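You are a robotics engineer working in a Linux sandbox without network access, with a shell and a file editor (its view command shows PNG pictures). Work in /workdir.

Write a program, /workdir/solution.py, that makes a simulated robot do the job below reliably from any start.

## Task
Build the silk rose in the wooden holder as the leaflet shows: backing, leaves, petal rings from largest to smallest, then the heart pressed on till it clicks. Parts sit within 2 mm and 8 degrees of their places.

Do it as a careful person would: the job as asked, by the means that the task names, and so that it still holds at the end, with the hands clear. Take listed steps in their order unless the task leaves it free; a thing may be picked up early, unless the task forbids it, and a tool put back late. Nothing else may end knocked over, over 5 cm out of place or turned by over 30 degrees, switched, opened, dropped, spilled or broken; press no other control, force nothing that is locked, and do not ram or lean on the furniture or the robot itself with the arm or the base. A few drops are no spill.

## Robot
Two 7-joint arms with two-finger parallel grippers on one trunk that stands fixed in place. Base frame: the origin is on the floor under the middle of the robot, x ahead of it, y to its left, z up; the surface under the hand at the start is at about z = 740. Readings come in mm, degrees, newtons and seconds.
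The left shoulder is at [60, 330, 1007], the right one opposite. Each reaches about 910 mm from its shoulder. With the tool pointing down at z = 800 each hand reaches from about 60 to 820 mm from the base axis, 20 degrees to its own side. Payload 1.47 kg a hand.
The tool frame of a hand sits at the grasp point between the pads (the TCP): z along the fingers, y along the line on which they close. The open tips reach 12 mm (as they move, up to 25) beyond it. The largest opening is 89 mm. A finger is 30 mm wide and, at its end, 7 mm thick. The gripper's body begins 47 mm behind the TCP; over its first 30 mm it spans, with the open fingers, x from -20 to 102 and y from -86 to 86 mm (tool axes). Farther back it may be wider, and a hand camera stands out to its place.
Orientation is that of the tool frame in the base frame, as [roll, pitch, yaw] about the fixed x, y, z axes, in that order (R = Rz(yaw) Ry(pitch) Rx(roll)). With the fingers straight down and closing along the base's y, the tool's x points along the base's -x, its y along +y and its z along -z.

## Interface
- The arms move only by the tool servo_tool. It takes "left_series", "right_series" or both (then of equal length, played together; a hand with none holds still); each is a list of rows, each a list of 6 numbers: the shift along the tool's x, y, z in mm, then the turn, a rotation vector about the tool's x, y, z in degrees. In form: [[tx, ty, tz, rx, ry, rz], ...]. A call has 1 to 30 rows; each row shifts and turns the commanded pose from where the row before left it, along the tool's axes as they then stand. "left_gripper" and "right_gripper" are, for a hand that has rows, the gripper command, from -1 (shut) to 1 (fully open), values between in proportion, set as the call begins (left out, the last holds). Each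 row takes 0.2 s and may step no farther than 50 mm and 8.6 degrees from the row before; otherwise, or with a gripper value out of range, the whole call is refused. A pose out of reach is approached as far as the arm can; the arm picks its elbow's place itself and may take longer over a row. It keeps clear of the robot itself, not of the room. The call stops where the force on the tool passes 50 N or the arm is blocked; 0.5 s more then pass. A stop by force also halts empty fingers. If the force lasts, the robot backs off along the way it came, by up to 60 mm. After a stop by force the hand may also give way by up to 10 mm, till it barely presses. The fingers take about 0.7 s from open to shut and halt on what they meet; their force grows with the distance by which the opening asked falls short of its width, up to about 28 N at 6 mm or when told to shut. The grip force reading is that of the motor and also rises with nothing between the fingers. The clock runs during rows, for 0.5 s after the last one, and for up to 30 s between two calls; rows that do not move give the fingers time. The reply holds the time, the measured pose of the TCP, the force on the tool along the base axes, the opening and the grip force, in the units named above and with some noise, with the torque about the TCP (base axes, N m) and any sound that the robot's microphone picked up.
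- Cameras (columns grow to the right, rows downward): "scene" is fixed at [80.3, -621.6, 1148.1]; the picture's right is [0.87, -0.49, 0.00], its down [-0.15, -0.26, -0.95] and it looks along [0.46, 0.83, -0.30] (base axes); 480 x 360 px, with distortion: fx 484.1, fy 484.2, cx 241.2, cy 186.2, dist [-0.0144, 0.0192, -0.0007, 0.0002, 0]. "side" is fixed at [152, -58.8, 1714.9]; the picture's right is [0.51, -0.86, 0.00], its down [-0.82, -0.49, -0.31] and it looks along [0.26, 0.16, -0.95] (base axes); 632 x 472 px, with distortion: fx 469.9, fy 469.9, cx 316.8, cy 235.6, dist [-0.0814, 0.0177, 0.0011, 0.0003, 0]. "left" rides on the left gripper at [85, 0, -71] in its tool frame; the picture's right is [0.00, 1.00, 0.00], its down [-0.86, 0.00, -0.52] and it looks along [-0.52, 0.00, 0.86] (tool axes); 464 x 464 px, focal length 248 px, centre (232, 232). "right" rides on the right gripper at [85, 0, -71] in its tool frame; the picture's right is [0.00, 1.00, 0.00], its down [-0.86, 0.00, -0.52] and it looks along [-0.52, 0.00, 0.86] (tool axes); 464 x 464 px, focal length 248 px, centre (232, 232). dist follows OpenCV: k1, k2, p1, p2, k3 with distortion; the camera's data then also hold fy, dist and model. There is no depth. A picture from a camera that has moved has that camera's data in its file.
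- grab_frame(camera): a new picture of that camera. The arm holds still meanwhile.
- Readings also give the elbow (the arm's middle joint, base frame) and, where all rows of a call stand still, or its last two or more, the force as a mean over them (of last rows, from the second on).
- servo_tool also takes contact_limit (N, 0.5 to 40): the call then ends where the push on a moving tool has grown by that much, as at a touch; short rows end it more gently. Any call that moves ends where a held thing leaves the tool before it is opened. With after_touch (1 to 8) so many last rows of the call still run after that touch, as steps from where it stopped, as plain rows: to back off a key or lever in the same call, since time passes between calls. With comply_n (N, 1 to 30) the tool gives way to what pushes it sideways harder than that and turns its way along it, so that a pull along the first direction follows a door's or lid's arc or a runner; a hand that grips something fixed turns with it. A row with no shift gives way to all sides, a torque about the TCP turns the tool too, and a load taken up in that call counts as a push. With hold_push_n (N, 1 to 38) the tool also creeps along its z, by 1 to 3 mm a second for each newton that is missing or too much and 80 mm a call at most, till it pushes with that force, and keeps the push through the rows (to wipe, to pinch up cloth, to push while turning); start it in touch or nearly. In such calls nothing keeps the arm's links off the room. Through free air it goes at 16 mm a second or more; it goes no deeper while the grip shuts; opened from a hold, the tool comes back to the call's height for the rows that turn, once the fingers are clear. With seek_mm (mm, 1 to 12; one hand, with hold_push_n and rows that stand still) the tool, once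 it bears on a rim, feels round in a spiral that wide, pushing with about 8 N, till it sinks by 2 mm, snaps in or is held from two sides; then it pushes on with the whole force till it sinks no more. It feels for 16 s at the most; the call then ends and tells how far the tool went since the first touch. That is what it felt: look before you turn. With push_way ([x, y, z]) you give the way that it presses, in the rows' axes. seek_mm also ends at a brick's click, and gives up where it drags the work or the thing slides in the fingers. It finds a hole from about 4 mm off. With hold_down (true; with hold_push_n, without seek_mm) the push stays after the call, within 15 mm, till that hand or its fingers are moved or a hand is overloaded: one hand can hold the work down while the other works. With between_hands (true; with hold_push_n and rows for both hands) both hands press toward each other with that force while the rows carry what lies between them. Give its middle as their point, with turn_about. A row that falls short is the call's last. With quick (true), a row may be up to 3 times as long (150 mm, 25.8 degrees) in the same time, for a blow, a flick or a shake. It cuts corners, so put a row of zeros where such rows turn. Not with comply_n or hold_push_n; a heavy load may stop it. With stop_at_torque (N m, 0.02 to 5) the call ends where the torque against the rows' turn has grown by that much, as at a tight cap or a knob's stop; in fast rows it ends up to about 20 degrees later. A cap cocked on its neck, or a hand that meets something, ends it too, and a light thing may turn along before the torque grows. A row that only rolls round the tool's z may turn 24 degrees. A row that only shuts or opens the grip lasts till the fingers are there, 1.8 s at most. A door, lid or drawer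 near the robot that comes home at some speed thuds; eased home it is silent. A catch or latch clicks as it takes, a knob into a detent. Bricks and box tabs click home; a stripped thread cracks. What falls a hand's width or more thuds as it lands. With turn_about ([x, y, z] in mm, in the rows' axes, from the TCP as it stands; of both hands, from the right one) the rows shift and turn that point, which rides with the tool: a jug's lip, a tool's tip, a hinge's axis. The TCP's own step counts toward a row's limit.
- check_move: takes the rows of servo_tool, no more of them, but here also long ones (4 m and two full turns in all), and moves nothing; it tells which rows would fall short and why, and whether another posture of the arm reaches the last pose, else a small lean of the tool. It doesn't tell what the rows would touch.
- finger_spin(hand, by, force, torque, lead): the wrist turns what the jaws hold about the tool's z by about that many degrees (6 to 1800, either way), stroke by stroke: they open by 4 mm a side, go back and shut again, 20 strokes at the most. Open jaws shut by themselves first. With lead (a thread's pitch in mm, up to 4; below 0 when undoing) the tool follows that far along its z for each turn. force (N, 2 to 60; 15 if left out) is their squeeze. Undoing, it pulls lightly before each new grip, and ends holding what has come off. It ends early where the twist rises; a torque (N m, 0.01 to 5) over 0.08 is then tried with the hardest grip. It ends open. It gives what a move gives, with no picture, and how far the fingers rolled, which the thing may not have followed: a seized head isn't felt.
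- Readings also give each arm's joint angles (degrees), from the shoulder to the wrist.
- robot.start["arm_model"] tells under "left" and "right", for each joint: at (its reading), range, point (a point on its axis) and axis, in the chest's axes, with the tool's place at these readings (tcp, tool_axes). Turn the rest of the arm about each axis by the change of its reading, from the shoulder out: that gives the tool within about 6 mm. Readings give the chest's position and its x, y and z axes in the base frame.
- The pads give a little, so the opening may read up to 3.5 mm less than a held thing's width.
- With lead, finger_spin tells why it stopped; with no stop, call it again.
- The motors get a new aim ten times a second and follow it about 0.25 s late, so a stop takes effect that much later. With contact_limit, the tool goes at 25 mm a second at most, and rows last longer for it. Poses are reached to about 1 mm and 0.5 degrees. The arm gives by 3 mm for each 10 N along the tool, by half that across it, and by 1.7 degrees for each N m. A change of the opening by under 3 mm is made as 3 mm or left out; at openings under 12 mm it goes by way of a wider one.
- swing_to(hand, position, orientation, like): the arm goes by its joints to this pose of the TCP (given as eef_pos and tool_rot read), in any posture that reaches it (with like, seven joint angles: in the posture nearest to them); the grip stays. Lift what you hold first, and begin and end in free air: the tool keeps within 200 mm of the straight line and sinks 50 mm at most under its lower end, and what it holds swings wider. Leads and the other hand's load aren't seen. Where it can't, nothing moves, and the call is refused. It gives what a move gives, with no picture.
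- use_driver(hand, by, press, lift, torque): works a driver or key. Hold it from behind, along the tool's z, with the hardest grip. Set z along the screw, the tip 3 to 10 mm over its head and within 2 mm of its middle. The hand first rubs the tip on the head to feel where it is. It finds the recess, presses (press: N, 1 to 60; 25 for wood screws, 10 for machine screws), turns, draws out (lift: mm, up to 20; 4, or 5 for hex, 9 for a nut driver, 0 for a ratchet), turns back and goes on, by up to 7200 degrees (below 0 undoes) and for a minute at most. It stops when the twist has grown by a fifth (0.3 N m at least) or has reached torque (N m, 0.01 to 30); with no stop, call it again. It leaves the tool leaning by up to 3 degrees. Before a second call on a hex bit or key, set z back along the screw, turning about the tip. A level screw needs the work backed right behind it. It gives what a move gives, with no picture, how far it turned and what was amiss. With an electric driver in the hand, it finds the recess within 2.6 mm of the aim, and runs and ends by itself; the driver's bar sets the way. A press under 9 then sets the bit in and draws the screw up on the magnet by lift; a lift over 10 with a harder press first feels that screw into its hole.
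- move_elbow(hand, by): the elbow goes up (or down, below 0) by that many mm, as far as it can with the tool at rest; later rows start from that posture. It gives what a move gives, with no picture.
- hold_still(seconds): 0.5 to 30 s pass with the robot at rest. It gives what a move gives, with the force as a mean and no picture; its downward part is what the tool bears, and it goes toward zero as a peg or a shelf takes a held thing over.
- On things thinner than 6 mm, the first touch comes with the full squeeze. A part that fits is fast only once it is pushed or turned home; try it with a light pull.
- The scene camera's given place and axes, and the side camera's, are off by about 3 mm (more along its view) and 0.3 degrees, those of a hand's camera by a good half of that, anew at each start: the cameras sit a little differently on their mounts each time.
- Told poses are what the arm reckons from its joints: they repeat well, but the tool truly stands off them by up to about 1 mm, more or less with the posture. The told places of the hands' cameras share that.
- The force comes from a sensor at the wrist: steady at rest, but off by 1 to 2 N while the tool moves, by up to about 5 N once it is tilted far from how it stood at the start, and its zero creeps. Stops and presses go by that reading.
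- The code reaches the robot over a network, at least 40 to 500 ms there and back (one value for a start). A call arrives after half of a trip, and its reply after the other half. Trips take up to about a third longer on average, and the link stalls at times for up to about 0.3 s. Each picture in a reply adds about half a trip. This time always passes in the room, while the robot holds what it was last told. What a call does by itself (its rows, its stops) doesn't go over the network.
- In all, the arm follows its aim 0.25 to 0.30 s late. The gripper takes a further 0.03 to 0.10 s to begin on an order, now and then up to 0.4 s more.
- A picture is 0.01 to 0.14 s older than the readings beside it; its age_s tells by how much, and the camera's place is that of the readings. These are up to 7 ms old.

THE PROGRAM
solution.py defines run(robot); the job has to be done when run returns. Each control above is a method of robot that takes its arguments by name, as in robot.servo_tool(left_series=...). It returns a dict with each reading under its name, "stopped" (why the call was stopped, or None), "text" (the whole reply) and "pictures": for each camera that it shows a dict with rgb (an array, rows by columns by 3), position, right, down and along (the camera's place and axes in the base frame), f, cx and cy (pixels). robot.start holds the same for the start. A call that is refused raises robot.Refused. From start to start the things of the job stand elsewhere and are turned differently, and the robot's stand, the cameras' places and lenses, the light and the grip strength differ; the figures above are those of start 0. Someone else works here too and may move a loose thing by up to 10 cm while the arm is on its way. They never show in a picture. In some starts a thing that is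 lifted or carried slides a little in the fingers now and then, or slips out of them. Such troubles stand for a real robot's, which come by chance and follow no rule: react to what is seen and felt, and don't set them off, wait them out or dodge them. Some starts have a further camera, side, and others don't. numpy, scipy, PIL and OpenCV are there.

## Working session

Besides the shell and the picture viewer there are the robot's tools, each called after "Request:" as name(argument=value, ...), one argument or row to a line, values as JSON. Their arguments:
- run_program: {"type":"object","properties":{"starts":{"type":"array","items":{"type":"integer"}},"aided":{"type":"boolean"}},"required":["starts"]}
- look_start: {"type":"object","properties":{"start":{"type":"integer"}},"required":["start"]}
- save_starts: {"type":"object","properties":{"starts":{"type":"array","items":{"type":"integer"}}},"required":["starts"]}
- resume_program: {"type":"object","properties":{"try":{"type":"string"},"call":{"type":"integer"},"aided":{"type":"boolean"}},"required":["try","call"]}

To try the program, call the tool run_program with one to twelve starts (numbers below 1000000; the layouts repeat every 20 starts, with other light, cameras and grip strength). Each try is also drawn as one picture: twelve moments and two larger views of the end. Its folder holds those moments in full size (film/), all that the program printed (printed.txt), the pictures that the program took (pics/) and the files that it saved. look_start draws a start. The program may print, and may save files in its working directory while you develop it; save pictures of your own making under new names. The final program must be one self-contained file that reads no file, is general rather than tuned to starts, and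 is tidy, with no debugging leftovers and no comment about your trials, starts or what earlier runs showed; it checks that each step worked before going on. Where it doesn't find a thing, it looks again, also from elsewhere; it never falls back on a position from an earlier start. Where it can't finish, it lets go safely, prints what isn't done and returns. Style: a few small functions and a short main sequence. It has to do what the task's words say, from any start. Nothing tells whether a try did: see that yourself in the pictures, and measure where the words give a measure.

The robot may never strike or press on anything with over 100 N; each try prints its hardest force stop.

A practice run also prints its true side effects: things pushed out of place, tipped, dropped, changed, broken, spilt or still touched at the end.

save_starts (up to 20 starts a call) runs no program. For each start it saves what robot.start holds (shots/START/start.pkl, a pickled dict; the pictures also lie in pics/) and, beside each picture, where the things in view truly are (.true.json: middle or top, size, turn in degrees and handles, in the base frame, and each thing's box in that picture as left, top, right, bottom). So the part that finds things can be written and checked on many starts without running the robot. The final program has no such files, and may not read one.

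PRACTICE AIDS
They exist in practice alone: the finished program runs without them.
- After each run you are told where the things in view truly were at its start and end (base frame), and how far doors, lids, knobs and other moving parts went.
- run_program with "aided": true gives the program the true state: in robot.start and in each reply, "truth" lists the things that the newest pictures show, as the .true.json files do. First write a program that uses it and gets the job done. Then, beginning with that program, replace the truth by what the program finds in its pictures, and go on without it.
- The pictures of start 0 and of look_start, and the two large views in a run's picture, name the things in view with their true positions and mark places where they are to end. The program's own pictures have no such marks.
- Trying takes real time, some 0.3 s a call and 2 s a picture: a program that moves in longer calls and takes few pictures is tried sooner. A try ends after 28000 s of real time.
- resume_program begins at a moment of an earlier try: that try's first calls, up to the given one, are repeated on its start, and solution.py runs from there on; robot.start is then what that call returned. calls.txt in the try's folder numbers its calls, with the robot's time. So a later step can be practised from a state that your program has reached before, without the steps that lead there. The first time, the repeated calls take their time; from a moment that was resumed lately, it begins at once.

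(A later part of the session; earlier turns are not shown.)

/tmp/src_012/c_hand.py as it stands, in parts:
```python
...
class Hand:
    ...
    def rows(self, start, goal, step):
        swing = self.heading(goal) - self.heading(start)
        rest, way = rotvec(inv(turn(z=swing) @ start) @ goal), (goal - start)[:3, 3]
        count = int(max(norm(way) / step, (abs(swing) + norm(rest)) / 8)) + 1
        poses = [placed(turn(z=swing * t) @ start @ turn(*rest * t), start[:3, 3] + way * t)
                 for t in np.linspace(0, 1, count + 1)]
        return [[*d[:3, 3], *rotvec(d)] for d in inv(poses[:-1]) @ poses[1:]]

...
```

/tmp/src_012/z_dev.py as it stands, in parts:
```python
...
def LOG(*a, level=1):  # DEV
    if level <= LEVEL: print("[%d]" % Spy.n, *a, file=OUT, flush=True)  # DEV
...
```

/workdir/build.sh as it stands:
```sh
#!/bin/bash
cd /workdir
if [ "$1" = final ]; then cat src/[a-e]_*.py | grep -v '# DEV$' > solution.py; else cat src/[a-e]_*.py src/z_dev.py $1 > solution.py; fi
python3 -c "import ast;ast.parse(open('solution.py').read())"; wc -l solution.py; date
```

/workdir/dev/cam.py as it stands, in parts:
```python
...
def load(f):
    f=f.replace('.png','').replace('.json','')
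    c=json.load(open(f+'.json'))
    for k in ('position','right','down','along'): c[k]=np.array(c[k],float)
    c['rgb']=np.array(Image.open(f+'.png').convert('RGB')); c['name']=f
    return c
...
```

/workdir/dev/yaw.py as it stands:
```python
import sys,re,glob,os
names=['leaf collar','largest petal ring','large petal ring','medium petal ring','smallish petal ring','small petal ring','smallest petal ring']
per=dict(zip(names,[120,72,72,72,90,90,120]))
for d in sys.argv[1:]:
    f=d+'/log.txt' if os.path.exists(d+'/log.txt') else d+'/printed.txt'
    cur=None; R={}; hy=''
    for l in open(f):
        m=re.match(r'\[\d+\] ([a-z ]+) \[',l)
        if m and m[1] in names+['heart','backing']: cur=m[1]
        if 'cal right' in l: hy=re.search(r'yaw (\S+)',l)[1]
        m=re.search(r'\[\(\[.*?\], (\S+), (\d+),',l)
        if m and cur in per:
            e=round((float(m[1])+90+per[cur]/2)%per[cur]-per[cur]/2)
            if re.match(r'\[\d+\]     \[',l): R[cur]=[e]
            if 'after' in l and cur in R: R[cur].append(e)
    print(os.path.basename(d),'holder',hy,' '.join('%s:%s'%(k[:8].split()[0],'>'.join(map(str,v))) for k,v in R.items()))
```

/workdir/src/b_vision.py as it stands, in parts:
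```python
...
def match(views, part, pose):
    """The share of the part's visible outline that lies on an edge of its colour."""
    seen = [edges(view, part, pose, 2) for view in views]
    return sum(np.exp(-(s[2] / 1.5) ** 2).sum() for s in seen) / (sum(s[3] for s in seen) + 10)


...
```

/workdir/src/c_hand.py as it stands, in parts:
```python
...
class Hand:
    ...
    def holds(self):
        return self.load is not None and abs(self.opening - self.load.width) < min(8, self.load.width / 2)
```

Request:
run_program(
  starts=[21,22,23,24,25,27,28,29,31,32,33,34],
  aided=true,
)

```text
start 21: the program ran to its end; ended at 606 s after 336 calls; force stops 0; side effects: none; picture: runs/021_start21/film.png
truly, at the start (base frame, mm): brooch backing middle [599.0, 121.0, 760.0], turned 177.0 degrees; leaf collar middle [420.0, 317.0, 747.0], turned -77.0 degrees; largest petal ring middle [545.0, -334.0, 750.0], turned -51.0 degrees; large petal ring middle [415.0, 89.0, 752.0], turned 132.0 degrees; medium petal ring middle [428.0, -261.0, 753.0], turned 93.0 degrees; smallish petal ring middle [634.0, 311.0, 754.0], turned -115.0 degrees; small petal ring middle [584.0, -86.0, 754.0], turned 23.0 degrees; smallest petal ring middle [353.0, -75.0, 753.0], turned -53.0 degrees; rose heart middle [571.0, 60.0, 750.0], turned -151.0 degrees; large yellow ribbon reel middle [762.0, -450.0, 753.0], turned -70.0 degrees; leaflet middle [746.0, 10.0, 873.0], turned -89.0 degrees
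truly, at the end (base frame, mm): brooch backing middle [517.0, 0.0, 785.0], turned 173.0 degrees; leaf collar middle [502.0, 0.0, 780.0], turned -91.0 degrees; largest petal ring middle [516.0, -1.0, 785.0], turned -20.0 degrees; large petal ring middle [517.0, 0.0, 791.0], turned 126.0 degrees; medium petal ring middle [517.0, 0.0, 795.0], turned 126.0 degrees; smallish petal ring middle [517.0, 0.0, 799.0], turned -91.0 degrees; small petal ring middle [517.0, -1.0, 802.0], turned -1.0 degrees; smallest petal ring middle [516.0, 0.0, 805.0], turned -91.0 degrees; rose heart middle [517.0, 0.0, 812.0], turned -108.0 degrees; brown stock box middle [762.0, 450.0, 769.0], turned -91.0 degrees; large yellow ribbon reel middle [762.0, -450.0, 753.0], turned -70.0 degrees

start 22: the program ran to its end; ended at 531 s after 331 calls; force stops 0; side effects: none; picture: runs/021_start22/film.png
truly, at the start (base frame, mm): brooch backing middle [337.0, 117.0, 760.0], turned -171.0 degrees; leaf collar middle [433.0, 331.0, 747.0], turned 21.0 degrees; largest petal ring middle [624.0, -265.0, 750.0], turned -124.0 degrees; large petal ring middle [558.0, 177.0, 752.0], turned -11.0 degrees; medium petal ring middle [507.0, -171.0, 753.0], turned -120.0 degrees; smallish petal ring middle [591.0, 305.0, 754.0], turned -81.0 degrees; small petal ring middle [357.0, -79.0, 754.0], turned 34.0 degrees; smallest petal ring middle [397.0, 24.0, 753.0], turned -151.0 degrees; rose heart middle [466.0, 211.0, 750.0], turned -42.0 degrees; leaflet middle [741.0, 50.0, 873.0], turned -90.0 degrees
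truly, at the end (base frame, mm): brooch backing middle [517.0, 51.0, 785.0], turned -176.0 degrees; leaf collar middle [524.0, 37.0, 780.0], turned 27.0 degrees; largest petal ring middle [516.0, 51.0, 785.0], turned -95.0 degrees; large petal ring middle [517.0, 50.0, 791.0], turned -22.0 degrees; medium petal ring middle [517.0, 51.0, 795.0], turned -94.0 degrees; smallish petal ring middle [517.0, 51.0, 799.0], turned -91.0 degrees; small petal ring middle [517.0, 51.0, 802.0], turned -2.0 degrees; smallest petal ring middle [517.0, 51.0, 805.0], turned 147.0 degrees; rose heart middle [517.0, 51.0, 812.0], turned 139.0 degrees; brown stock box middle [762.0, 500.0, 769.0], turned -91.0 degrees; large yellow ribbon reel middle [762.0, -400.0, 753.0], turned -70.0 degrees

start 23: the program ran to its end; ended at 606 s after 367 calls; force stops 0; side effects: none; picture: runs/021_start23/film.png
truly, at the start (base frame, mm): brooch backing middle [398.0, 341.0, 760.0], turned -104.0 degrees; leaf collar middle [291.0, 359.0, 747.0], turned 167.0 degrees; largest petal ring middle [322.0, -286.0, 750.0], turned 177.0 degrees; large petal ring middle [435.0, 259.0, 752.0], turned 1.0 degrees; medium petal ring middle [346.0, 114.0, 753.0], turned 12.0 degrees; smallish petal ring middle [444.0, 108.0, 754.0], turned 17.0 degrees; small petal ring middle [469.0, 3.0, 754.0], turned 174.0 degrees; smallest petal ring middle [310.0, 24.0, 753.0], turned 25.0 degrees; rose heart middle [458.0, -56.0, 750.0], turned 26.0 degrees; leaflet middle [628.0, 58.0, 873.0], turned -94.0 degrees; brown stock box middle [662.0, 500.0, 769.0], turned -91.0 degrees; large yellow ribbon reel middle [662.0, -400.0, 753.0], turned -70.0 degrees
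truly, at the end (base frame, mm): brooch backing middle [416.0, 50.0, 785.0], turned -97.0 degrees; leaf collar middle [423.0, 64.0, 780.0], turned 153.0 degrees; largest petal ring middle [416.0, 52.0, 785.0], turned -162.0 degrees; large petal ring middle [416.0, 50.0, 791.0], turned -17.0 degrees; medium petal ring middle [416.0, 50.0, 795.0], turned 56.0 degrees; smallish petal ring middle [416.0, 50.0, 799.0], turned 2.0 degrees; small petal ring middle [417.0, 51.0, 802.0], turned -178.0 degrees; smallest petal ring middle [417.0, 50.0, 805.0], turned 32.0 degrees; rose heart middle [416.0, 50.0, 812.0], turned -97.0 degrees; brown stock box middle [662.0, 500.0, 769.0], turned -91.0 degrees; large yellow ribbon reel middle [662.0, -400.0, 753.0], turned -70.0 degrees

start 24: the program ran to its end; ended at 529 s after 310 calls; force stops 0; side effects: none; picture: runs/021_start24/film.png
truly, at the start (base frame, mm): brooch backing middle [372.0, -132.0, 760.0], turned -155.0 degrees; leaf collar middle [343.0, 189.0, 747.0], turned 154.0 degrees; largest petal ring middle [554.0, -301.0, 750.0], turned -102.0 degrees; large petal ring middle [284.0, 23.0, 752.0], turned -160.0 degrees; medium petal ring middle [362.0, -219.0, 753.0], turned 102.0 degrees; smallish petal ring middle [467.0, 314.0, 754.0], turned -162.0 degrees; small petal ring middle [406.0, -326.0, 754.0], turned -142.0 degrees; smallest petal ring middle [305.0, -325.0, 753.0], turned 109.0 degrees; rose heart middle [435.0, -174.0, 750.0], turned -137.0 degrees; leaflet middle [641.0, 0.0, 873.0], turned -90.0 degrees; large yellow ribbon reel middle [662.0, -450.0, 753.0], turned -70.0 degrees
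truly, at the end (base frame, mm): brooch backing middle [417.0, 0.0, 785.0], turned -153.0 degrees; leaf collar middle [424.0, 13.0, 780.0], turned 150.0 degrees; largest petal ring middle [417.0, 1.0, 785.0], turned -162.0 degrees; large petal ring middle [417.0, 0.0, 791.0], turned -163.0 degrees; medium petal ring middle [417.0, -1.0, 795.0], turned 127.0 degrees; smallish petal ring middle [417.0, 0.0, 799.0], turned -178.0 degrees; small petal ring middle [417.0, 0.0, 802.0], turned -178.0 degrees; smallest petal ring middle [416.0, 0.0, 805.0], turned 153.0 degrees; rose heart middle [417.0, 0.0, 812.0], turned 61.0 degrees; brown stock box middle [662.0, 450.0, 769.0], turned -91.0 degrees; large yellow ribbon reel middle [662.0, -450.0, 753.0], turned -70.0 degrees

start 25: the program ran to its end; ended at 598 s after 351 calls; force stops 0; side effects: none; picture: runs/021_start25/film.png
truly, at the start (base frame, mm): brooch backing middle [470.0, 500.0, 760.0], turned -134.0 degrees; leaf collar middle [364.0, 459.0, 747.0], turned -68.0 degrees; largest petal ring middle [496.0, -163.0, 750.0], turned -18.0 degrees; large petal ring middle [392.0, 194.0, 752.0], turned 131.0 degrees; medium petal ring middle [380.0, -142.0, 753.0], turned -6.0 degrees; smallish petal ring middle [270.0, 247.0, 754.0], turned 169.0 degrees; small petal ring middle [380.0, 36.0, 754.0], turned -101.0 degrees; smallest petal ring middle [266.0, 70.0, 753.0], turned 101.0 degrees; rose heart middle [260.0, 0.0, 750.0], turned -85.0 degrees; leaflet middle [644.0, 133.0, 873.0], turned -89.0 degrees; brown stock box middle [662.0, 550.0, 769.0], turned -91.0 degrees
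truly, at the end (base frame, mm): brooch backing middle [417.0, 100.0, 785.0], turned -142.0 degrees; leaf collar middle [401.0, 100.0, 780.0], turned -90.0 degrees; largest petal ring middle [416.0, 100.0, 785.0], turned -19.0 degrees; large petal ring middle [417.0, 101.0, 791.0], turned 126.0 degrees; medium petal ring middle [416.0, 101.0, 795.0], turned -18.0 degrees; smallish petal ring middle [417.0, 100.0, 799.0], turned -179.0 degrees; small petal ring middle [416.0, 100.0, 802.0], turned 1.0 degrees; smallest petal ring middle [416.0, 101.0, 805.0], turned 148.0 degrees; rose heart middle [417.0, 100.0, 812.0], turned 54.0 degrees; brown stock box middle [662.0, 550.0, 769.0], turned -91.0 degrees; large yellow ribbon reel middle [662.0, -350.0, 753.0], turned -70.0 degrees
mount: the backing has moved

start 27: the program ran to its end; ended at 625 s after 333 calls; force stops 0; side effects: none; picture: runs/021_start27/film.png
truly, at the start (base frame, mm): brooch backing middle [339.0, 187.0, 760.0], turned -158.0 degrees; leaf collar middle [423.0, 339.0, 747.0], turned -97.0 degrees; largest petal ring middle [406.0, -169.0, 750.0], turned -9.0 degrees; large petal ring middle [446.0, 178.0, 752.0], turned -39.0 degrees; medium petal ring middle [374.0, -13.0, 753.0], turned -9.0 degrees; smallish petal ring middle [503.0, 465.0, 754.0], turned 78.0 degrees; small petal ring middle [512.0, -279.0, 754.0], turned 49.0 degrees; smallest petal ring middle [485.0, -60.0, 753.0], turned -53.0 degrees; rose heart middle [473.0, 86.0, 750.0], turned 168.0 degrees; leaflet middle [695.0, 54.0, 873.0], turned -90.0 degrees
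truly, at the end (base frame, mm): brooch backing middle [518.0, 100.0, 785.0], turned -164.0 degrees; leaf collar middle [503.0, 100.0, 780.0], turned -92.0 degrees; largest petal ring middle [517.0, 99.0, 785.0], turned -21.0 degrees; large petal ring middle [518.0, 99.0, 791.0], turned -21.0 degrees; medium petal ring middle [517.0, 100.0, 795.0], turned -21.0 degrees; smallish petal ring middle [518.0, 99.0, 799.0], turned 95.0 degrees; small petal ring middle [518.0, 99.0, 802.0], turned 1.0 degrees; smallest petal ring middle [518.0, 99.0, 805.0], turned -91.0 degrees; rose heart middle [518.0, 100.0, 812.0], turned -143.0 degrees; brown stock box middle [762.0, 550.0, 769.0], turned -91.0 degrees; large yellow ribbon reel middle [762.0, -350.0, 753.0], turned -70.0 degrees

start 28: the program ran to its end; ended at 652 s after 356 calls; force stops 0; side effects: none; picture: runs/021_start28/film.png
truly, at the start (base frame, mm): brooch backing middle [357.0, 239.0, 760.0], turned -90.0 degrees; leaf collar middle [395.0, 76.0, 747.0], turned 120.0 degrees; largest petal ring middle [488.0, -235.0, 750.0], turned 41.0 degrees; large petal ring middle [523.0, 319.0, 752.0], turned -104.0 degrees; medium petal ring middle [436.0, -117.0, 753.0], turned -103.0 degrees; smallish petal ring middle [619.0, 425.0, 754.0], turned -104.0 degrees; small petal ring middle [568.0, 125.0, 754.0], turned -5.0 degrees; smallest petal ring middle [362.0, -88.0, 753.0], turned 68.0 degrees; rose heart middle [512.0, 220.0, 750.0], turned 44.0 degrees; leaflet middle [720.0, 137.0, 873.0], turned -87.0 degrees
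truly, at the end (base frame, mm): brooch backing middle [517.0, 100.0, 785.0], turned -92.0 degrees; leaf collar middle [524.0, 88.0, 780.0], turned 30.0 degrees; largest petal ring middle [517.0, 100.0, 785.0], turned 52.0 degrees; large petal ring middle [516.0, 101.0, 791.0], turned -91.0 degrees; medium petal ring middle [516.0, 101.0, 795.0], turned -18.0 degrees; smallish petal ring middle [516.0, 101.0, 799.0], turned -93.0 degrees; small petal ring middle [516.0, 100.0, 802.0], turned -1.0 degrees; smallest petal ring middle [517.0, 101.0, 805.0], turned 31.0 degrees; rose heart middle [517.0, 100.0, 812.0], turned -102.0 degrees; brown stock box middle [762.0, 550.0, 769.0], turned -91.0 degrees; large yellow ribbon reel middle [762.0, -350.0, 753.0], turned -70.0 degrees
mount: the largest petal ring has moved

start 29: the program ran to its end; ended at 538 s after 329 calls; force stops 0; side effects: none; picture: runs/021_start29/film.png
truly, at the start (base frame, mm): brooch backing middle [379.0, -118.0, 760.0], turned -65.0 degrees; leaf collar middle [418.0, 400.0, 747.0], turned 77.0 degrees; largest petal ring middle [646.0, -256.0, 750.0], turned -80.0 degrees; large petal ring middle [344.0, 1.0, 752.0], turned 83.0 degrees; medium petal ring middle [479.0, -227.0, 753.0], turned 124.0 degrees; smallish petal ring middle [473.0, 272.0, 754.0], turned 8.0 degrees; small petal ring middle [496.0, 147.0, 754.0], turned -157.0 degrees; smallest petal ring middle [378.0, -188.0, 753.0], turned 132.0 degrees; rose heart middle [426.0, 23.0, 750.0], turned 167.0 degrees; leaflet middle [666.0, 48.0, 873.0], turned -93.0 degrees; large yellow ribbon reel middle [712.0, -400.0, 753.0], turned -70.0 degrees
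truly, at the end (base frame, mm): brooch backing middle [467.0, 50.0, 785.0], turned -68.0 degrees; leaf collar middle [475.0, 36.0, 780.0], turned 31.0 degrees; largest petal ring middle [466.0, 50.0, 785.0], turned -90.0 degrees; large petal ring middle [468.0, 50.0, 791.0], turned 127.0 degrees; medium petal ring middle [467.0, 49.0, 795.0], turned 127.0 degrees; smallish petal ring middle [466.0, 50.0, 799.0], turned 0.0 degrees; small petal ring middle [467.0, 50.0, 802.0], turned -90.0 degrees; smallest petal ring middle [467.0, 50.0, 805.0], turned 151.0 degrees; rose heart middle [467.0, 50.0, 812.0], turned -100.0 degrees; brown stock box middle [712.0, 500.0, 769.0], turned -91.0 degrees; large yellow ribbon reel middle [712.0, -400.0, 753.0], turned -70.0 degrees

start 31: the program ran to its end; ended at 707 s after 375 calls; force stops 0; side effects: none; picture: runs/021_start31/film.png
truly, at the start (base frame, mm): brooch backing middle [479.0, -98.0, 760.0], turned 151.0 degrees; leaf collar middle [415.0, 379.0, 747.0], turned -124.0 degrees; largest petal ring middle [518.0, -208.0, 750.0], turned 140.0 degrees; large petal ring middle [396.0, 28.0, 752.0], turned -95.0 degrees; medium petal ring middle [386.0, -210.0, 753.0], turned -70.0 degrees; smallish petal ring middle [367.0, 122.0, 754.0], turned -49.0 degrees; small petal ring middle [365.0, 226.0, 754.0], turned 0.0 degrees; smallest petal ring middle [555.0, 169.0, 753.0], turned -67.0 degrees; rose heart middle [566.0, 103.0, 750.0], turned -124.0 degrees; leaflet middle [713.0, 197.0, 873.0], turned -93.0 degrees
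truly, at the end (base frame, mm): brooch backing middle [518.0, 100.0, 785.0], turned 157.0 degrees; leaf collar middle [525.0, 113.0, 780.0], turned 149.0 degrees; largest petal ring middle [518.0, 100.0, 785.0], turned 125.0 degrees; large petal ring middle [517.0, 100.0, 791.0], turned -93.0 degrees; medium petal ring middle [518.0, 100.0, 795.0], turned -93.0 degrees; smallish petal ring middle [517.0, 100.0, 799.0], turned -93.0 degrees; small petal ring middle [518.0, 100.0, 802.0], turned 0.0 degrees; smallest petal ring middle [518.0, 100.0, 805.0], turned -90.0 degrees; rose heart middle [518.0, 100.0, 812.0], turned 101.0 degrees; brown stock box middle [762.0, 550.0, 769.0], turned -91.0 degrees; large yellow ribbon reel middle [762.0, -350.0, 753.0], turned -70.0 degrees
mount: the right hand did not arrive: stopped in row 7 (right hand): the held thing left the tool; the commanded pose is now the measured one
mount: the large petal ring has moved

start 32: the program ran to its end; ended at 579 s after 346 calls; force stops 0; side effects: none; picture: runs/021_start32/film.png
truly, at the start (base frame, mm): brooch backing middle [489.0, -83.0, 760.0], turned -118.0 degrees; leaf collar middle [372.0, 175.0, 747.0], turned 159.0 degrees; largest petal ring middle [534.0, -340.0, 750.0], turned 128.0 degrees; large petal ring middle [340.0, -34.0, 752.0], turned -117.0 degrees; medium petal ring middle [365.0, -256.0, 753.0], turned 44.0 degrees; smallish petal ring middle [524.0, 265.0, 754.0], turned -41.0 degrees; small petal ring middle [482.0, -170.0, 754.0], turned 150.0 degrees; smallest petal ring middle [238.0, -209.0, 753.0], turned -71.0 degrees; rose heart middle [312.0, -336.0, 750.0], turned -104.0 degrees; leaflet middle [640.0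, -29.0, 873.0], turned -87.0 degrees; large yellow ribbon reel middle [662.0, -500.0, 753.0], turned -70.0 degrees
truly, at the end (base frame, mm): brooch backing middle [417.0, -49.0, 785.0], turned -123.0 degrees; leaf collar middle [425.0, -37.0, 780.0], turned 146.0 degrees; largest petal ring middle [417.0, -49.0, 785.0], turned 123.0 degrees; large petal ring middle [416.0, -50.0, 791.0], turned -91.0 degrees; medium petal ring middle [416.0, -50.0, 795.0], turned 54.0 degrees; smallish petal ring middle [416.0, -49.0, 799.0], turned -1.0 degrees; small petal ring middle [417.0, -49.0, 802.0], turned 89.0 degrees; smallest petal ring middle [417.0, -50.0, 805.0], turned -91.0 degrees; rose heart middle [417.0, -49.0, 812.0], turned 57.0 degrees; brown stock box middle [662.0, 400.0, 769.0], turned -91.0 degrees; large yellow ribbon reel middle [662.0, -500.0, 753.0], turned -70.0 degrees
mount: the medium petal ring has moved

start 33: the program ran to its end; ended at 518 s after 306 calls; force stops 0; side effects: none; picture: runs/021_start33/film.png
truly, at the start (base frame, mm): brooch backing middle [500.0, -192.0, 760.0], turned 82.0 degrees; leaf collar middle [463.0, 64.0, 747.0], turned 128.0 degrees; largest petal ring middle [468.0, -338.0, 750.0], turned 116.0 degrees; large petal ring middle [428.0, 225.0, 752.0], turned -118.0 degrees; medium petal ring middle [347.0, -335.0, 753.0], turned 139.0 degrees; smallish petal ring middle [529.0, 213.0, 754.0], turned 28.0 degrees; small petal ring middle [418.0, -127.0, 754.0], turned 15.0 degrees; smallest petal ring middle [349.0, -18.0, 753.0], turned -70.0 degrees; rose heart middle [438.0, -209.0, 750.0], turned -31.0 degrees; leaflet middle [740.0, -61.0, 873.0], turned -93.0 degrees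; large yellow ribbon reel middle [762.0, -500.0, 753.0], turned -70.0 degrees
truly, at the end (base frame, mm): brooch backing middle [517.0, -50.0, 785.0], turned 82.0 degrees; leaf collar middle [524.0, -63.0, 780.0], turned 29.0 degrees; largest petal ring middle [517.0, -50.0, 785.0], turned 123.0 degrees; large petal ring middle [516.0, -50.0, 791.0], turned -162.0 degrees; medium petal ring middle [517.0, -51.0, 795.0], turned 126.0 degrees; smallish petal ring middle [517.0, -51.0, 799.0], turned 1.0 degrees; small petal ring middle [517.0, -51.0, 802.0], turned 1.0 degrees; smallest petal ring middle [517.0, -51.0, 805.0], turned -91.0 degrees; rose heart middle [517.0, -50.0, 812.0], turned 99.0 degrees; brown stock box middle [762.0, 400.0, 769.0], turned -91.0 degrees; large yellow ribbon reel middle [762.0, -500.0, 753.0], turned -70.0 degrees
mount: the largest petal ring has moved

start 34: the program ran to its end; ended at 665 s after 387 calls; force stops 0; side effects: none; picture: runs/021_start34/film.png
truly, at the start (base frame, mm): brooch backing middle [316.0, -49.0, 760.0], turned 146.0 degrees; leaf collar middle [311.0, 251.0, 747.0], turned 108.0 degrees; largest petal ring middle [435.0, -163.0, 750.0], turned -85.0 degrees; large petal ring middle [474.0, 198.0, 752.0], turned 13.0 degrees; medium petal ring middle [432.0, -22.0, 753.0], turned 22.0 degrees; smallish petal ring middle [360.0, 81.0, 754.0], turned -140.0 degrees; small petal ring middle [279.0, 92.0, 754.0], turned 3.0 degrees; smallest petal ring middle [514.0, -259.0, 753.0], turned 43.0 degrees; rose heart middle [304.0, 11.0, 750.0], turned -88.0 degrees; leaflet middle [639.0, 77.0, 873.0], turned -92.0 degrees; large yellow ribbon reel middle [662.0,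 -400.0, 753.0], turned -70.0 degrees
truly, at the end (base frame, mm): brooch backing middle [417.0, 50.0, 785.0], turned 148.0 degrees; leaf collar middle [424.0, 37.0, 780.0], turned 29.0 degrees; largest petal ring middle [415.0, 50.0, 785.0], turned -92.0 degrees; large petal ring middle [416.0, 49.0, 791.0], turned -19.0 degrees; medium petal ring middle [416.0, 49.0, 795.0], turned 54.0 degrees; smallish petal ring middle [417.0, 50.0, 799.0], turned 179.0 degrees; small petal ring middle [416.0, 50.0, 802.0], turned -1.0 degrees; smallest petal ring middle [417.0, 50.0, 805.0], turned 29.0 degrees; rose heart middle [417.0, 50.0, 812.0], turned 63.0 degrees; brown stock box middle [662.0, 500.0, 769.0], turned -91.0 degrees; large yellow ribbon reel middle [662.0, -400.0, 753.0], turned -70.0 degrees
mount: the leaf collar has moved
mount: the left hand did not arrive: stopped in row 9 (left hand): the held thing left the tool; the commanded pose is now the measured one
```

```bash
cd /workdir/dev && python3 yaw.py ../runs/021*; cat > margins.py <<'EOF'
import re,sys,glob,collections,numpy as np
D=collections.defaultdict(list)
for d in sys.argv[1:]:
    cur=''
    for l in open(d+'/log.txt'):
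        t=d.split('/')[-1]+l.split()[0]
        if m:=re.match(r'\[\d+\] ([a-z ]+) \[.*tilt \S+ (\d\.\d\d) moved',l): cur=m[1].split()[0]; D['inspect'].append((float(m[2]),cur,t))
        if m:=re.search(r'held \[.*?tilt (\S+) (\d\.\d\d)',l): D['held'].append((float(m[2]),cur,t)); D['-heldtilt'].append((-float(m[1]),cur,t))
        if m:=re.search(r'post area (\d+)',l): D['post'].append((float(m[1]),cur,t))
        if m:=re.search(r'rim (\S+)',l): D['rim'].append((float(m[1]),cur,t))
        if m:=re.search(r'grip .* room (\S+)',l): D['room'].append((float(m[1]),cur,t))
        if m:=re.search(r'low (\d\.\d\d)',l): D['survey'].append((float(m[1]),'',t))
        if m:=re.search(r'cal .* (\d\.\d\d)$',l): D['cal'].append((float(m[1]),'',t))
        if m:=re.search(r'holder .* tilt \S+ (\d\.\d\d)',l): D['holder'].append((float(m[1]),'',t))
        if m:=re.search(r'pressed (\d+)',l): D['-press'].append((-float(m[1]),'',t))
        if 'lowered' in l: n+=1; D['-tries'].append((-n,cur,t))
        if 'grip ' in l: n=0
        if 'swing' in l or "missing ['" in l: print(t,l[:150].strip())
for k,v in D.items(): print(k,len(v),*sorted(v)[:4])
EOF
python3 margins.py ../runs/021* ../runs/016*
cat > /tmp/drops.py <<'EOF'
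import random
class Spy(Spy):
    def __getattr__(s, name):
        plain = super().__getattr__(name)
        if name != "servo_tool": return plain
        def call(**kw):
            side = "left" if "left_series" in kw else "right"
            hand = HANDS.get(side); rows = kw[side + "_series"]
            if hand and hand.load and hand.holds() and hand.load.part not in DROPPED and len(rows) >= 4 and "contact_limit" not in kw and np.abs(np.array(rows)[:, :2]).sum() > 40 and RNG.random() < 0.4:
                k = RNG.randint(2, len(rows)); DROPPED.append(hand.load.part)
                rep = plain(**{side + "_series": rows[:k]})
                plain(**{side + "_series": [[0] * 6] * 2, side + "_gripper": min(1, 2 * (hand.opening + 30) / 89 - 1)})
                rep = dict(plain(**{side + "_series": [[0] * 6] * 3, side + "_gripper": -1}))
                LOG("DROP", hand.load.part.name, rep[side + "_eef_pos"], rep[side + "_opening"])
                rep["stopped"] = "dropped"
                return rep
            return plain(**kw)
        return call
HANDS, DROPPED, RNG = {}, [], random.Random()
_init = Hand.__init__
def init(self, robot, side):
    _init(self, robot, side); HANDS[side] = self; RNG.seed(int(robot.start["pictures"]["left"]["rgb"].sum()))
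Hand.__init__ = init
EOF
cd ..; ./build.sh /tmp/drops.py
```

```text
021_start21 holder -1.0 leaf:-1>-1 largest:-2>-2 large:0>0 medium:-1>0 smallish:1>-2 small:0>-2 smallest:-1>-2
021_start22 holder 0.0 leaf:0>0 largest:-1>-2 large:0>0 medium:-1>0 smallish:2>2 small:2>1 smallest:0>-1
021_start23 holder 0.0 leaf:0>3 largest:-1>0 large:0>1 medium:1>1 smallish:1>2 small:2>1 smallest:1>2
021_start24 holder 0.5 leaf:1>1 largest:0>0 large:1>0 medium:1>2 smallish:0>2 small:3>3 smallest:3>2
021_start25 holder -0.5 leaf:0>0 largest:-1>-1 large:0>1 medium:0>0 smallish:-1>1 small:0>3 smallest:0>-1
021_start27 holder 0.0 leaf:0>0 largest:-3>-2 large:-1>0 medium:0>-1 smallish:3>5 small:2>1 smallest:0>0
021_start28 holder -1.0 leaf:1>1 largest:-2>-2 large:-1>-1 medium:-1>0 smallish:2>-1 small:1>0 smallest:2>1
021_start29 holder -1.0 leaf:-1>-1 largest:-1>-2 large:-1>-1 medium:-1>0 smallish:0>1 small:0>-1 smallest:1>0
021_start31 holder -0.5 leaf:-1>-1 largest:-2>-1 large:1>1 medium:0>1 smallish:2>-3 small:2>1 smallest:2>1
021_start32 holder -0.5 leaf:0>0 largest:-2>-1 large:0>0 medium:0>1 smallish:0>1 small:2>1 smallest:0>-1
021_start33 holder 0.0 leaf:0>0 largest:-1>-2 large:1>1 medium:0>1 smallish:0>1 small:1>2 smallest:0>-1
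021_start34 holder -1.0 leaf:-1>-1 largest:-1>-2 large:-1>-1 medium:0>0 smallish:-2>0 small:-1>-2 smallest:2>-2
holder 22 (0.66, '', '021_start34[0]') (0.67, '', '016_start6[0]') (0.76, '', '021_start23[0]') (0.77, '', '021_start32[1]')
cal 44 (0.7, '', '016_start6[20]') (0.72, '', '016_start6[9]') (0.72, '', '021_start29[10]') (0.73, '', '021_start34[20]')
survey 35 (0.61, '', '016_start19[31]') (0.64, '', '016_start19[49]') (0.65, '', '021_start25[80]') (0.69, '', '021_start25[32]')
inspect 278 (0.74, 'smallest', '016_start11[315]') (0.77, 'heart', '021_start27[302]') (0.77, 'smallest', '021_start24[228]') (0.78, 'smallest', '016_start11[299]')
room 270 (0.0, 'heart', '021_start29[42]') (1.0, 'heart', '016_start11[80]') (2.0, 'heart', '021_start31[57]') (3.0, 'heart', '021_start27[41]')
held 196 (0.42, 'backing', '016_start3[91]') (0.47, 'backing', '021_start27[60]') (0.49, 'heart', '016_start3[359]') (0.49, 'largest', '021_start31[156]')
-heldtilt 196 (-3.4, 'leaf', '021_start27[86]') (-3.0, 'small', '016_start6[229]') (-2.8, 'large', '021_start27[143]') (-2.8, 'largest', '016_start6[126]')
-tries 204 (-3, 'backing', '016_start10[121]') (-3, 'backing', '016_start18[69]') (-3, 'backing', '016_start3[116]') (-3, 'backing', '021_start23[109]')
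post 351 (22.0, 'smallest', '016_start17[274]') (25.0, 'smallest', '016_start17[284]') (28.0, 'smallest', '021_start29[269]') (30.0, 'heart', '021_start21[311]')
rim 177 (0.077, 'large', '016_start18[163]') (0.083, 'large', '016_start0[161]') (0.084, 'leaf', '021_start34[137]') (0.086, 'leaf', '021_start21[103]')
-press 20 (-14.0, '', '016_start0[335]') (-11.0, '', '016_start19[339]') (-11.0, '', '016_start6[328]') (-11.0, '', '021_start22[329]')
1071 solution.py
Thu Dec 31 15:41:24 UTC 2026
```

Request:
run_program(
  starts=[40,43,45,46,50,51,55,56,57,58],
  aided=true,
)

```text
start 40: the program ran to its end; ended at 942 s after 517 calls; force stops 0; side effects: none; picture: runs/022_start40/film.png
truly, at the start (base frame, mm): brooch backing middle [581.0, 116.0, 760.0], turned -103.0 degrees; leaf collar middle [398.0, 362.0, 747.0], turned 36.0 degrees; largest petal ring middle [517.0, -104.0, 750.0], turned -103.0 degrees; large petal ring middle [540.0, 285.0, 752.0], turned 175.0 degrees; medium petal ring middle [428.0, 69.0, 753.0], turned 155.0 degrees; smallish petal ring middle [578.0, 391.0, 754.0], turned 70.0 degrees; small petal ring middle [348.0, -31.0, 754.0], turned -145.0 degrees; smallest petal ring middle [414.0, -26.0, 753.0], turned -165.0 degrees; rose heart middle [580.0, 34.0, 750.0], turned 18.0 degrees; leaflet middle [736.0, 99.0, 873.0], turned -91.0 degrees
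truly, at the end (base frame, mm): brooch backing middle [517.0, 100.0, 785.0], turned -102.0 degrees; leaf collar middle [524.0, 87.0, 780.0], turned 30.0 degrees; largest petal ring middle [515.0, 100.0, 785.0], turned -92.0 degrees; large petal ring middle [516.0, 101.0, 791.0], turned -163.0 degrees; medium petal ring middle [516.0, 100.0, 795.0], turned 125.0 degrees; smallish petal ring middle [516.0, 99.0, 799.0], turned 88.0 degrees; small petal ring middle [516.0, 100.0, 802.0], turned -92.0 degrees; smallest petal ring middle [517.0, 100.0, 805.0], turned 148.0 degrees; rose heart middle [517.0, 100.0, 812.0], turned 4.0 degrees; brown stock box middle [762.0, 550.0, 769.0], turned -91.0 degrees; large yellow ribbon reel middle [762.0, -350.0, 753.0], turned -70.0 degrees
clear_away: the left hand did not arrive: dropped
mount: the left hand did not arrive: dropped
mount: the left hand did not arrive: dropped
mount: the left hand did not arrive: dropped
mount: the left hand did not arrive: dropped
mount: the right hand did not arrive: dropped

start 43: the program ran to its end; ended at 1010 s after 504 calls; force stops 0; side effects: none; picture: runs/022_start43/film.png
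truly, at the start (base frame, mm): brooch backing middle [398.0, 341.0, 760.0], turned -104.0 degrees; leaf collar middle [291.0, 359.0, 747.0], turned 167.0 degrees; largest petal ring middle [322.0, -286.0, 750.0], turned 177.0 degrees; large petal ring middle [435.0, 259.0, 752.0], turned 1.0 degrees; medium petal ring middle [346.0, 114.0, 753.0], turned 12.0 degrees; smallish petal ring middle [444.0, 108.0, 754.0], turned 17.0 degrees; small petal ring middle [469.0, 3.0, 754.0], turned 174.0 degrees; smallest petal ring middle [310.0, 24.0, 753.0], turned 25.0 degrees; rose heart middle [458.0, -56.0, 750.0], turned 26.0 degrees; leaflet middle [628.0, 58.0, 873.0], turned -94.0 degrees
truly, at the end (base frame, mm): brooch backing middle [417.0, 50.0, 785.0], turned -97.0 degrees; leaf collar middle [425.0, 37.0, 780.0], turned 33.0 degrees; largest petal ring middle [416.0, 51.0, 785.0], turned -159.0 degrees; large petal ring middle [416.0, 50.0, 791.0], turned -15.0 degrees; medium petal ring middle [416.0, 50.0, 795.0], turned 58.0 degrees; smallish petal ring middle [416.0, 50.0, 799.0], turned 4.0 degrees; small petal ring middle [417.0, 50.0, 802.0], turned -176.0 degrees; smallest petal ring middle [417.0, 50.0, 805.0], turned 30.0 degrees; rose heart middle [417.0, 50.0, 812.0], turned -134.0 degrees; brown stock box middle [662.0, 500.0, 769.0], turned -91.0 degrees; large yellow ribbon reel middle [662.0, -400.0, 753.0], turned -70.0 degrees
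clear_away: the left hand did not arrive: dropped
clear_away: the left hand did not arrive: dropped
mount: the left hand did not arrive: dropped
mount: the left hand did not arrive: dropped
mount: the right hand did not arrive: dropped

start 45: the program ran to its end; ended at 693 s after 380 calls; force stops 0; side effects: none; picture: runs/022_start45/film.png
truly, at the start (base frame, mm): brooch backing middle [470.0, 500.0, 760.0], turned -134.0 degrees; leaf collar middle [364.0, 459.0, 747.0], turned -68.0 degrees; largest petal ring middle [496.0, -163.0, 750.0], turned -18.0 degrees; large petal ring middle [392.0, 194.0, 752.0], turned 131.0 degrees; medium petal ring middle [380.0, -142.0, 753.0], turned -6.0 degrees; smallish petal ring middle [270.0, 247.0, 754.0], turned 169.0 degrees; small petal ring middle [380.0, 37.0, 754.0], turned -101.0 degrees; smallest petal ring middle [266.0, 70.0, 753.0], turned 101.0 degrees; rose heart middle [260.0, 0.0, 750.0], turned -85.0 degrees; leaflet middle [644.0, 133.0, 873.0], turned -89.0 degrees; large yellow ribbon reel middle [662.0, -350.0, 753.0], turned -70.0 degrees
truly, at the end (base frame, mm): brooch backing middle [417.0, 100.0, 785.0], turned -137.0 degrees; leaf collar middle [401.0, 100.0, 780.0], turned -92.0 degrees; largest petal ring middle [416.0, 100.0, 785.0], turned -21.0 degrees; large petal ring middle [417.0, 101.0, 791.0], turned 124.0 degrees; medium petal ring middle [416.0, 101.0, 795.0], turned -20.0 degrees; smallish petal ring middle [417.0, 100.0, 799.0], turned 179.0 degrees; small petal ring middle [417.0, 100.0, 802.0], turned -1.0 degrees; smallest petal ring middle [416.0, 101.0, 805.0], turned 148.0 degrees; rose heart middle [417.0, 100.0, 812.0], turned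 62.0 degrees; brown stock box middle [662.0, 550.0, 769.0], turned -91.0 degrees; large yellow ribbon reel middle [662.0, -350.0, 753.0], turned -70.0 degrees
clear_away: the left hand did not arrive: dropped
clear_away: the left hand did not arrive: dropped
mount: the right hand did not arrive: dropped

start 46: the program ran to its end; ended at 1123 s after 519 calls; force stops 0; side effects: none; picture: runs/022_start46/film.png
truly, at the start (base frame, mm): brooch backing middle [447.0, -30.0, 760.0], turned -133.0 degrees; leaf collar middle [290.0, 302.0, 747.0], turned -25.0 degrees; largest petal ring middle [432.0, -137.0, 750.0], turned 138.0 degrees; large petal ring middle [389.0, 154.0, 752.0], turned -16.0 degrees; medium petal ring middle [283.0, 70.0, 753.0], turned 88.0 degrees; smallish petal ring middle [460.0, 288.0, 754.0], turned -145.0 degrees; small petal ring middle [501.0, 173.0, 754.0], turned 76.0 degrees; smallest petal ring middle [260.0, 162.0, 753.0], turned -86.0 degrees; rose heart middle [364.0, 3.0, 750.0], turned 157.0 degrees; leaflet middle [641.0, 96.0, 873.0], turned -90.0 degrees; brown stock box middle [662.0, 550.0, 769.0], turned -91.0 degrees; large yellow ribbon reel middle [662.0, -350.0, 753.0], turned -70.0 degrees
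truly, at the end (base frame, mm): brooch backing middle [417.0, 100.0, 785.0], turned -57.0 degrees; leaf collar middle [402.0, 101.0, 780.0], turned -93.0 degrees; largest petal ring middle [418.0, 100.0, 785.0], turned 122.0 degrees; large petal ring middle [417.0, 100.0, 791.0], turned -20.0 degrees; medium petal ring middle [417.0, 100.0, 795.0], turned 125.0 degrees; smallish petal ring middle [417.0, 100.0, 799.0], turned -179.0 degrees; small petal ring middle [417.0, 100.0, 802.0], turned -179.0 degrees; smallest petal ring middle [417.0, 99.0, 805.0], turned -89.0 degrees; rose heart middle [417.0, 100.0, 812.0], turned -54.0 degrees; brown stock box middle [662.0, 550.0, 769.0], turned -91.0 degrees; large yellow ribbon reel middle [662.0, -350.0, 753.0], turned -70.0 degrees
clear_away: the left hand did not arrive: dropped
mount: the right hand did not arrive: dropped
mount: the right hand did not arrive: dropped
mount: the fingers met something on the way to the largest petal ring
mount: the left hand did not arrive: dropped
mount: the left hand did not arrive: dropped
mount: the left hand did not arrive: dropped

start 50: the program ran to its end; ended at 1171 s after 595 calls; force stops 0; side effects: none; picture: runs/022_start50/film.png
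truly, at the start (base frame, mm): brooch backing middle [275.0, 276.0, 760.0], turned 20.0 degrees; leaf collar middle [381.0, 157.0, 747.0], turned -93.0 degrees; largest petal ring middle [388.0, -289.0, 750.0], turned -5.0 degrees; large petal ring middle [332.0, -27.0, 752.0], turned 146.0 degrees; medium petal ring middle [305.0, -165.0, 753.0], turned -50.0 degrees; smallish petal ring middle [522.0, 253.0, 754.0], turned 138.0 degrees; small petal ring middle [467.0, -127.0, 754.0], turned -72.0 degrees; smallest petal ring middle [464.0, -201.0, 753.0], turned 15.0 degrees; rose heart middle [454.0, -11.0, 750.0], turned -167.0 degrees; leaflet middle [649.0, -60.0, 873.0], turned -90.0 degrees; large yellow ribbon reel middle [662.0, -500.0, 753.0], turned -70.0 degrees; brown stock box middle [662.0, 400.0, 769.0], turned -91.0 degrees
truly, at the end (base frame, mm): brooch backing middle [417.0, -49.0, 785.0], turned 36.0 degrees; leaf collar middle [402.0, -49.0, 780.0], turned -90.0 degrees; largest petal ring middle [417.0, -50.0, 785.0], turned -20.0 degrees; large petal ring middle [417.0, -49.0, 791.0], turned -162.0 degrees; medium petal ring middle [417.0, -49.0, 795.0], turned -17.0 degrees; smallish petal ring middle [417.0, -49.0, 799.0], turned 91.0 degrees; small petal ring middle [417.0, -50.0, 802.0], turned -5.0 degrees; smallest petal ring middle [417.0, -50.0, 805.0], turned -91.0 degrees; rose heart middle [417.0, -49.0, 812.0], turned 107.0 degrees; brown stock box middle [662.0, 400.0, 769.0], turned -91.0 degrees; large yellow ribbon reel middle [662.0, -500.0, 753.0], turned -70.0 degrees
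mount: the left hand did not arrive: dropped
mount: the backing has moved
mount: the right hand did not arrive: dropped
mount: the right hand did not arrive: dropped
mount: the right hand did not arrive: dropped
mount: the left hand did not arrive: dropped
mount: the right hand did not arrive: dropped
mount: the left hand did not arrive: dropped

start 51: the program ran to its end; ended at 958 s after 496 calls; force stops 0; side effects: none; picture: runs/022_start51/film.png
truly, at the start (base frame, mm): brooch backing middle [479.0, -98.0, 760.0], turned 151.0 degrees; leaf collar middle [414.0, 379.0, 747.0], turned -124.0 degrees; largest petal ring middle [518.0, -208.0, 750.0], turned 140.0 degrees; large petal ring middle [396.0, 28.0, 752.0], turned -95.0 degrees; medium petal ring middle [386.0, -210.0, 753.0], turned -70.0 degrees; smallish petal ring middle [367.0, 122.0, 754.0], turned -49.0 degrees; small petal ring middle [365.0, 226.0, 754.0], turned 0.0 degrees; smallest petal ring middle [555.0, 169.0, 753.0], turned -67.0 degrees; rose heart middle [566.0, 103.0, 750.0], turned -123.0 degrees; leaflet middle [713.0, 197.0, 873.0], turned -93.0 degrees
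truly, at the end (base frame, mm): brooch backing middle [517.0, 100.0, 785.0], turned 147.0 degrees; leaf collar middle [525.0, 113.0, 780.0], turned 145.0 degrees; largest petal ring middle [517.0, 100.0, 785.0], turned 117.0 degrees; large petal ring middle [516.0, 100.0, 791.0], turned -18.0 degrees; medium petal ring middle [517.0, 100.0, 795.0], turned -89.0 degrees; small petal ring middle [516.0, 100.0, 802.0], turned -85.0 degrees; smallest petal ring middle [516.0, 100.0, 805.0], turned -85.0 degrees; rose heart middle [517.0, 100.0, 812.0], turned 171.0 degrees; brown stock box middle [762.0, 550.0, 769.0], turned -91.0 degrees; large yellow ribbon reel middle [762.0, -350.0, 753.0], turned -70.0 degrees
clear_away: the left hand did not arrive: dropped
mount: the right hand did not arrive: dropped
mount: the left hand did not arrive: dropped
mount: the left hand did not arrive: dropped
mount: the smallest petal ring is not seen in its place

start 55: the program ran to its end; ended at 1127 s after 585 calls; force stops 0; side effects: none; picture: runs/022_start55/film.png
truly, at the start (base frame, mm): brooch backing middle [578.0, -22.0, 760.0], turned -96.0 degrees; leaf collar middle [430.0, 320.0, 747.0], turned -92.0 degrees; largest petal ring middle [565.0, -242.0, 750.0], turned -1.0 degrees; large petal ring middle [450.0, 54.0, 752.0], turned -114.0 degrees; medium petal ring middle [444.0, -94.0, 753.0], turned -108.0 degrees; smallish petal ring middle [343.0, 84.0, 754.0], turned 79.0 degrees; small petal ring middle [384.0, -209.0, 754.0], turned 54.0 degrees; smallest petal ring middle [578.0, -163.0, 753.0], turned -157.0 degrees; rose heart middle [404.0, -361.0, 750.0], turned 26.0 degrees; large yellow ribbon reel middle [762.0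, -450.0, 753.0], turned -70.0 degrees; leaflet middle [735.0, -12.0, 873.0], turned -93.0 degrees
truly, at the end (base frame, mm): brooch backing middle [518.0, 0.0, 785.0], turned -100.0 degrees; leaf collar middle [502.0, -1.0, 780.0], turned -89.0 degrees; largest petal ring middle [517.0, -1.0, 785.0], turned -18.0 degrees; large petal ring middle [518.0, 0.0, 791.0], turned -161.0 degrees; medium petal ring middle [518.0, 0.0, 795.0], turned -164.0 degrees; smallish petal ring middle [518.0, -1.0, 799.0], turned 91.0 degrees; small petal ring middle [518.0, -1.0, 802.0], turned 1.0 degrees; smallest petal ring middle [518.0, 0.0, 805.0], turned -89.0 degrees; rose heart middle [518.0, 0.0, 812.0], turned -101.0 degrees; brown stock box middle [762.0, 450.0, 769.0], turned -91.0 degrees; large yellow ribbon reel middle [762.0, -450.0, 753.0], turned -70.0 degrees
clear_away: the large petal ring has moved
mount: the left hand did not arrive: dropped
mount: the left hand did not arrive: dropped
mount: the right hand did not arrive: dropped
mount: the right hand did not arrive: dropped
mount: the small petal ring does not stay upright
mount: the right hand did not arrive: dropped

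start 56: the program ran to its end; ended at 1119 s after 515 calls; force stops 0; side effects: none; picture: runs/022_start56/film.png
truly, at the start (base frame, mm): brooch backing middle [350.0, 224.0, 760.0], turned 158.0 degrees; leaf collar middle [390.0, 365.0, 747.0], turned -93.0 degrees; largest petal ring middle [365.0, 7.0, 750.0], turned 47.0 degrees; large petal ring middle [543.0, 445.0, 752.0], turned -93.0 degrees; medium petal ring middle [382.0, -224.0, 753.0], turned -32.0 degrees; smallish petal ring middle [517.0, 186.0, 754.0], turned -166.0 degrees; small petal ring middle [524.0, 98.0, 754.0], turned 79.0 degrees; smallest petal ring middle [382.0, -134.0, 753.0], turned 38.0 degrees; rose heart middle [406.0, 193.0, 750.0], turned 126.0 degrees; leaflet middle [667.0, 31.0, 873.0], turned -92.0 degrees; large yellow ribbon reel middle [712.0, -350.0, 753.0], turned -70.0 degrees
truly, at the end (base frame, mm): brooch backing middle [467.0, 100.0, 785.0], turned 157.0 degrees; leaf collar middle [451.0, 101.0, 780.0], turned -91.0 degrees; largest petal ring middle [467.0, 100.0, 785.0], turned 52.0 degrees; large petal ring middle [466.0, 100.0, 791.0], turned -90.0 degrees; medium petal ring middle [466.0, 101.0, 795.0], turned -17.0 degrees; smallish petal ring middle [467.0, 101.0, 799.0], turned 180.0 degrees; small petal ring middle [467.0, 101.0, 802.0], turned 90.0 degrees; smallest petal ring middle [467.0, 101.0, 805.0], turned 31.0 degrees; rose heart middle [467.0, 100.0, 812.0], turned 108.0 degrees; brown stock box middle [712.0, 550.0, 769.0], turned -91.0 degrees; large yellow ribbon reel middle [712.0, -350.0, 753.0], turned -70.0 degrees
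clear_away: the left hand did not arrive: dropped
mount: the left hand did not arrive: dropped
mount: the left hand did not arrive: dropped
mount: the right hand did not arrive: dropped
mount: the left hand did not arrive: dropped

start 57: the program ran to its end; ended at 1345 s after 411 calls; force stops 0; side effects: none; picture: runs/022_start57/film.png
truly, at the start (base frame, mm): brooch backing middle [300.0, 27.0, 760.0], turned 45.0 degrees; leaf collar middle [388.0, 306.0, 747.0], turned -61.0 degrees; largest petal ring middle [336.0, -147.0, 750.0], turned 24.0 degrees; large petal ring middle [294.0, 124.0, 752.0], turned -26.0 degrees; medium petal ring middle [478.0, 22.0, 753.0], turned 176.0 degrees; smallish petal ring middle [349.0, 438.0, 754.0], turned 151.0 degrees; small petal ring middle [488.0, 114.0, 754.0], turned -162.0 degrees; smallest petal ring middle [477.0, -71.0, 753.0], turned -15.0 degrees; rose heart middle [366.0, 22.0, 750.0], turned -32.0 degrees; leaflet middle [632.0, 81.0, 873.0], turned -89.0 degrees; large yellow ribbon reel middle [662.0, -350.0, 753.0], turned -70.0 degrees
truly, at the end (base frame, mm): brooch backing middle [417.0, 100.0, 785.0], turned 45.0 degrees; leaf collar middle [403.0, 101.0, 780.0], turned -90.0 degrees; largest petal ring middle [418.0, 99.0, 786.0], turned 52.0 degrees; large petal ring middle [376.0, 153.0, 752.0], turned -63.0 degrees; medium petal ring middle [425.0, -8.0, 753.0], turned 179.0 degrees; smallish petal ring middle [349.0, 438.0, 754.0], turned 151.0 degrees; small petal ring middle [404.0, 217.0, 754.0], turned -178.0 degrees; smallest petal ring middle [477.0, -71.0, 753.0], turned -15.0 degrees; rose heart middle [308.0, -34.0, 750.0], turned 58.0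 degrees; brown stock box middle [662.0, 550.0, 769.0], turned -91.0 degrees; large yellow ribbon reel middle [662.0, -350.0, 753.0], turned -70.0 degrees
clear_away: the left hand did not arrive: dropped
mount: the left hand did not arrive: dropped
mount: the large petal ring is not seen in its place
mount: the large petal ring is not seen in its place
mount: the large petal ring is not seen in its place
mount: the large petal ring is not seen in its place
mount: the large petal ring is not seen in its place
mount: the large petal ring is not seen in its place
mount: the large petal ring is not seen in its place
Not done: large petal ring, medium petal ring, smallish petal ring, small petal ring, smallest petal ring, heart

start 58: the program ran to its end; ended at 1092 s after 502 calls; force stops 0; side effects: none; picture: runs/022_start58/film.png
truly, at the start (base frame, mm): brooch backing middle [470.0, -153.0, 760.0], turned 24.0 degrees; leaf collar middle [360.0, 290.0, 747.0], turned 88.0 degrees; largest petal ring middle [462.0, -271.0, 750.0], turned 83.0 degrees; large petal ring middle [593.0, 270.0, 752.0], turned -121.0 degrees; medium petal ring middle [375.0, 151.0, 753.0], turned 41.0 degrees; smallish petal ring middle [495.0, 381.0, 754.0], turned 29.0 degrees; small petal ring middle [545.0, -63.0, 754.0], turned -163.0 degrees; smallest petal ring middle [319.0, -23.0, 753.0], turned -98.0 degrees; rose heart middle [471.0, -38.0, 750.0], turned 173.0 degrees; leaflet middle [695.0, -15.0, 873.0], turned -90.0 degrees
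truly, at the end (base frame, mm): brooch backing middle [467.0, 50.0, 785.0], turned 31.0 degrees; leaf collar middle [475.0, 37.0, 780.0], turned 30.0 degrees; largest petal ring middle [467.0, 49.0, 785.0], turned 50.0 degrees; large petal ring middle [466.0, 50.0, 791.0], turned -89.0 degrees; medium petal ring middle [466.0, 50.0, 795.0], turned 55.0 degrees; smallish petal ring middle [467.0, 50.0, 799.0], turned 2.0 degrees; small petal ring middle [467.0, 50.0, 802.0], turned -88.0 degrees; smallest petal ring middle [467.0, 50.0, 805.0], turned -91.0 degrees; rose heart middle [467.0, 50.0, 812.0], turned -107.0 degrees; brown stock box middle [712.0, 500.0, 769.0], turned -91.0 degrees; large yellow ribbon reel middle [712.0, -400.0, 753.0], turned -70.0 degrees
mount: the right hand did not arrive: dropped
mount: the left hand did not arrive: dropped
mount: the right hand did not arrive: dropped
mount: the right hand did not arrive: dropped
mount: the right hand did not arrive: dropped
```

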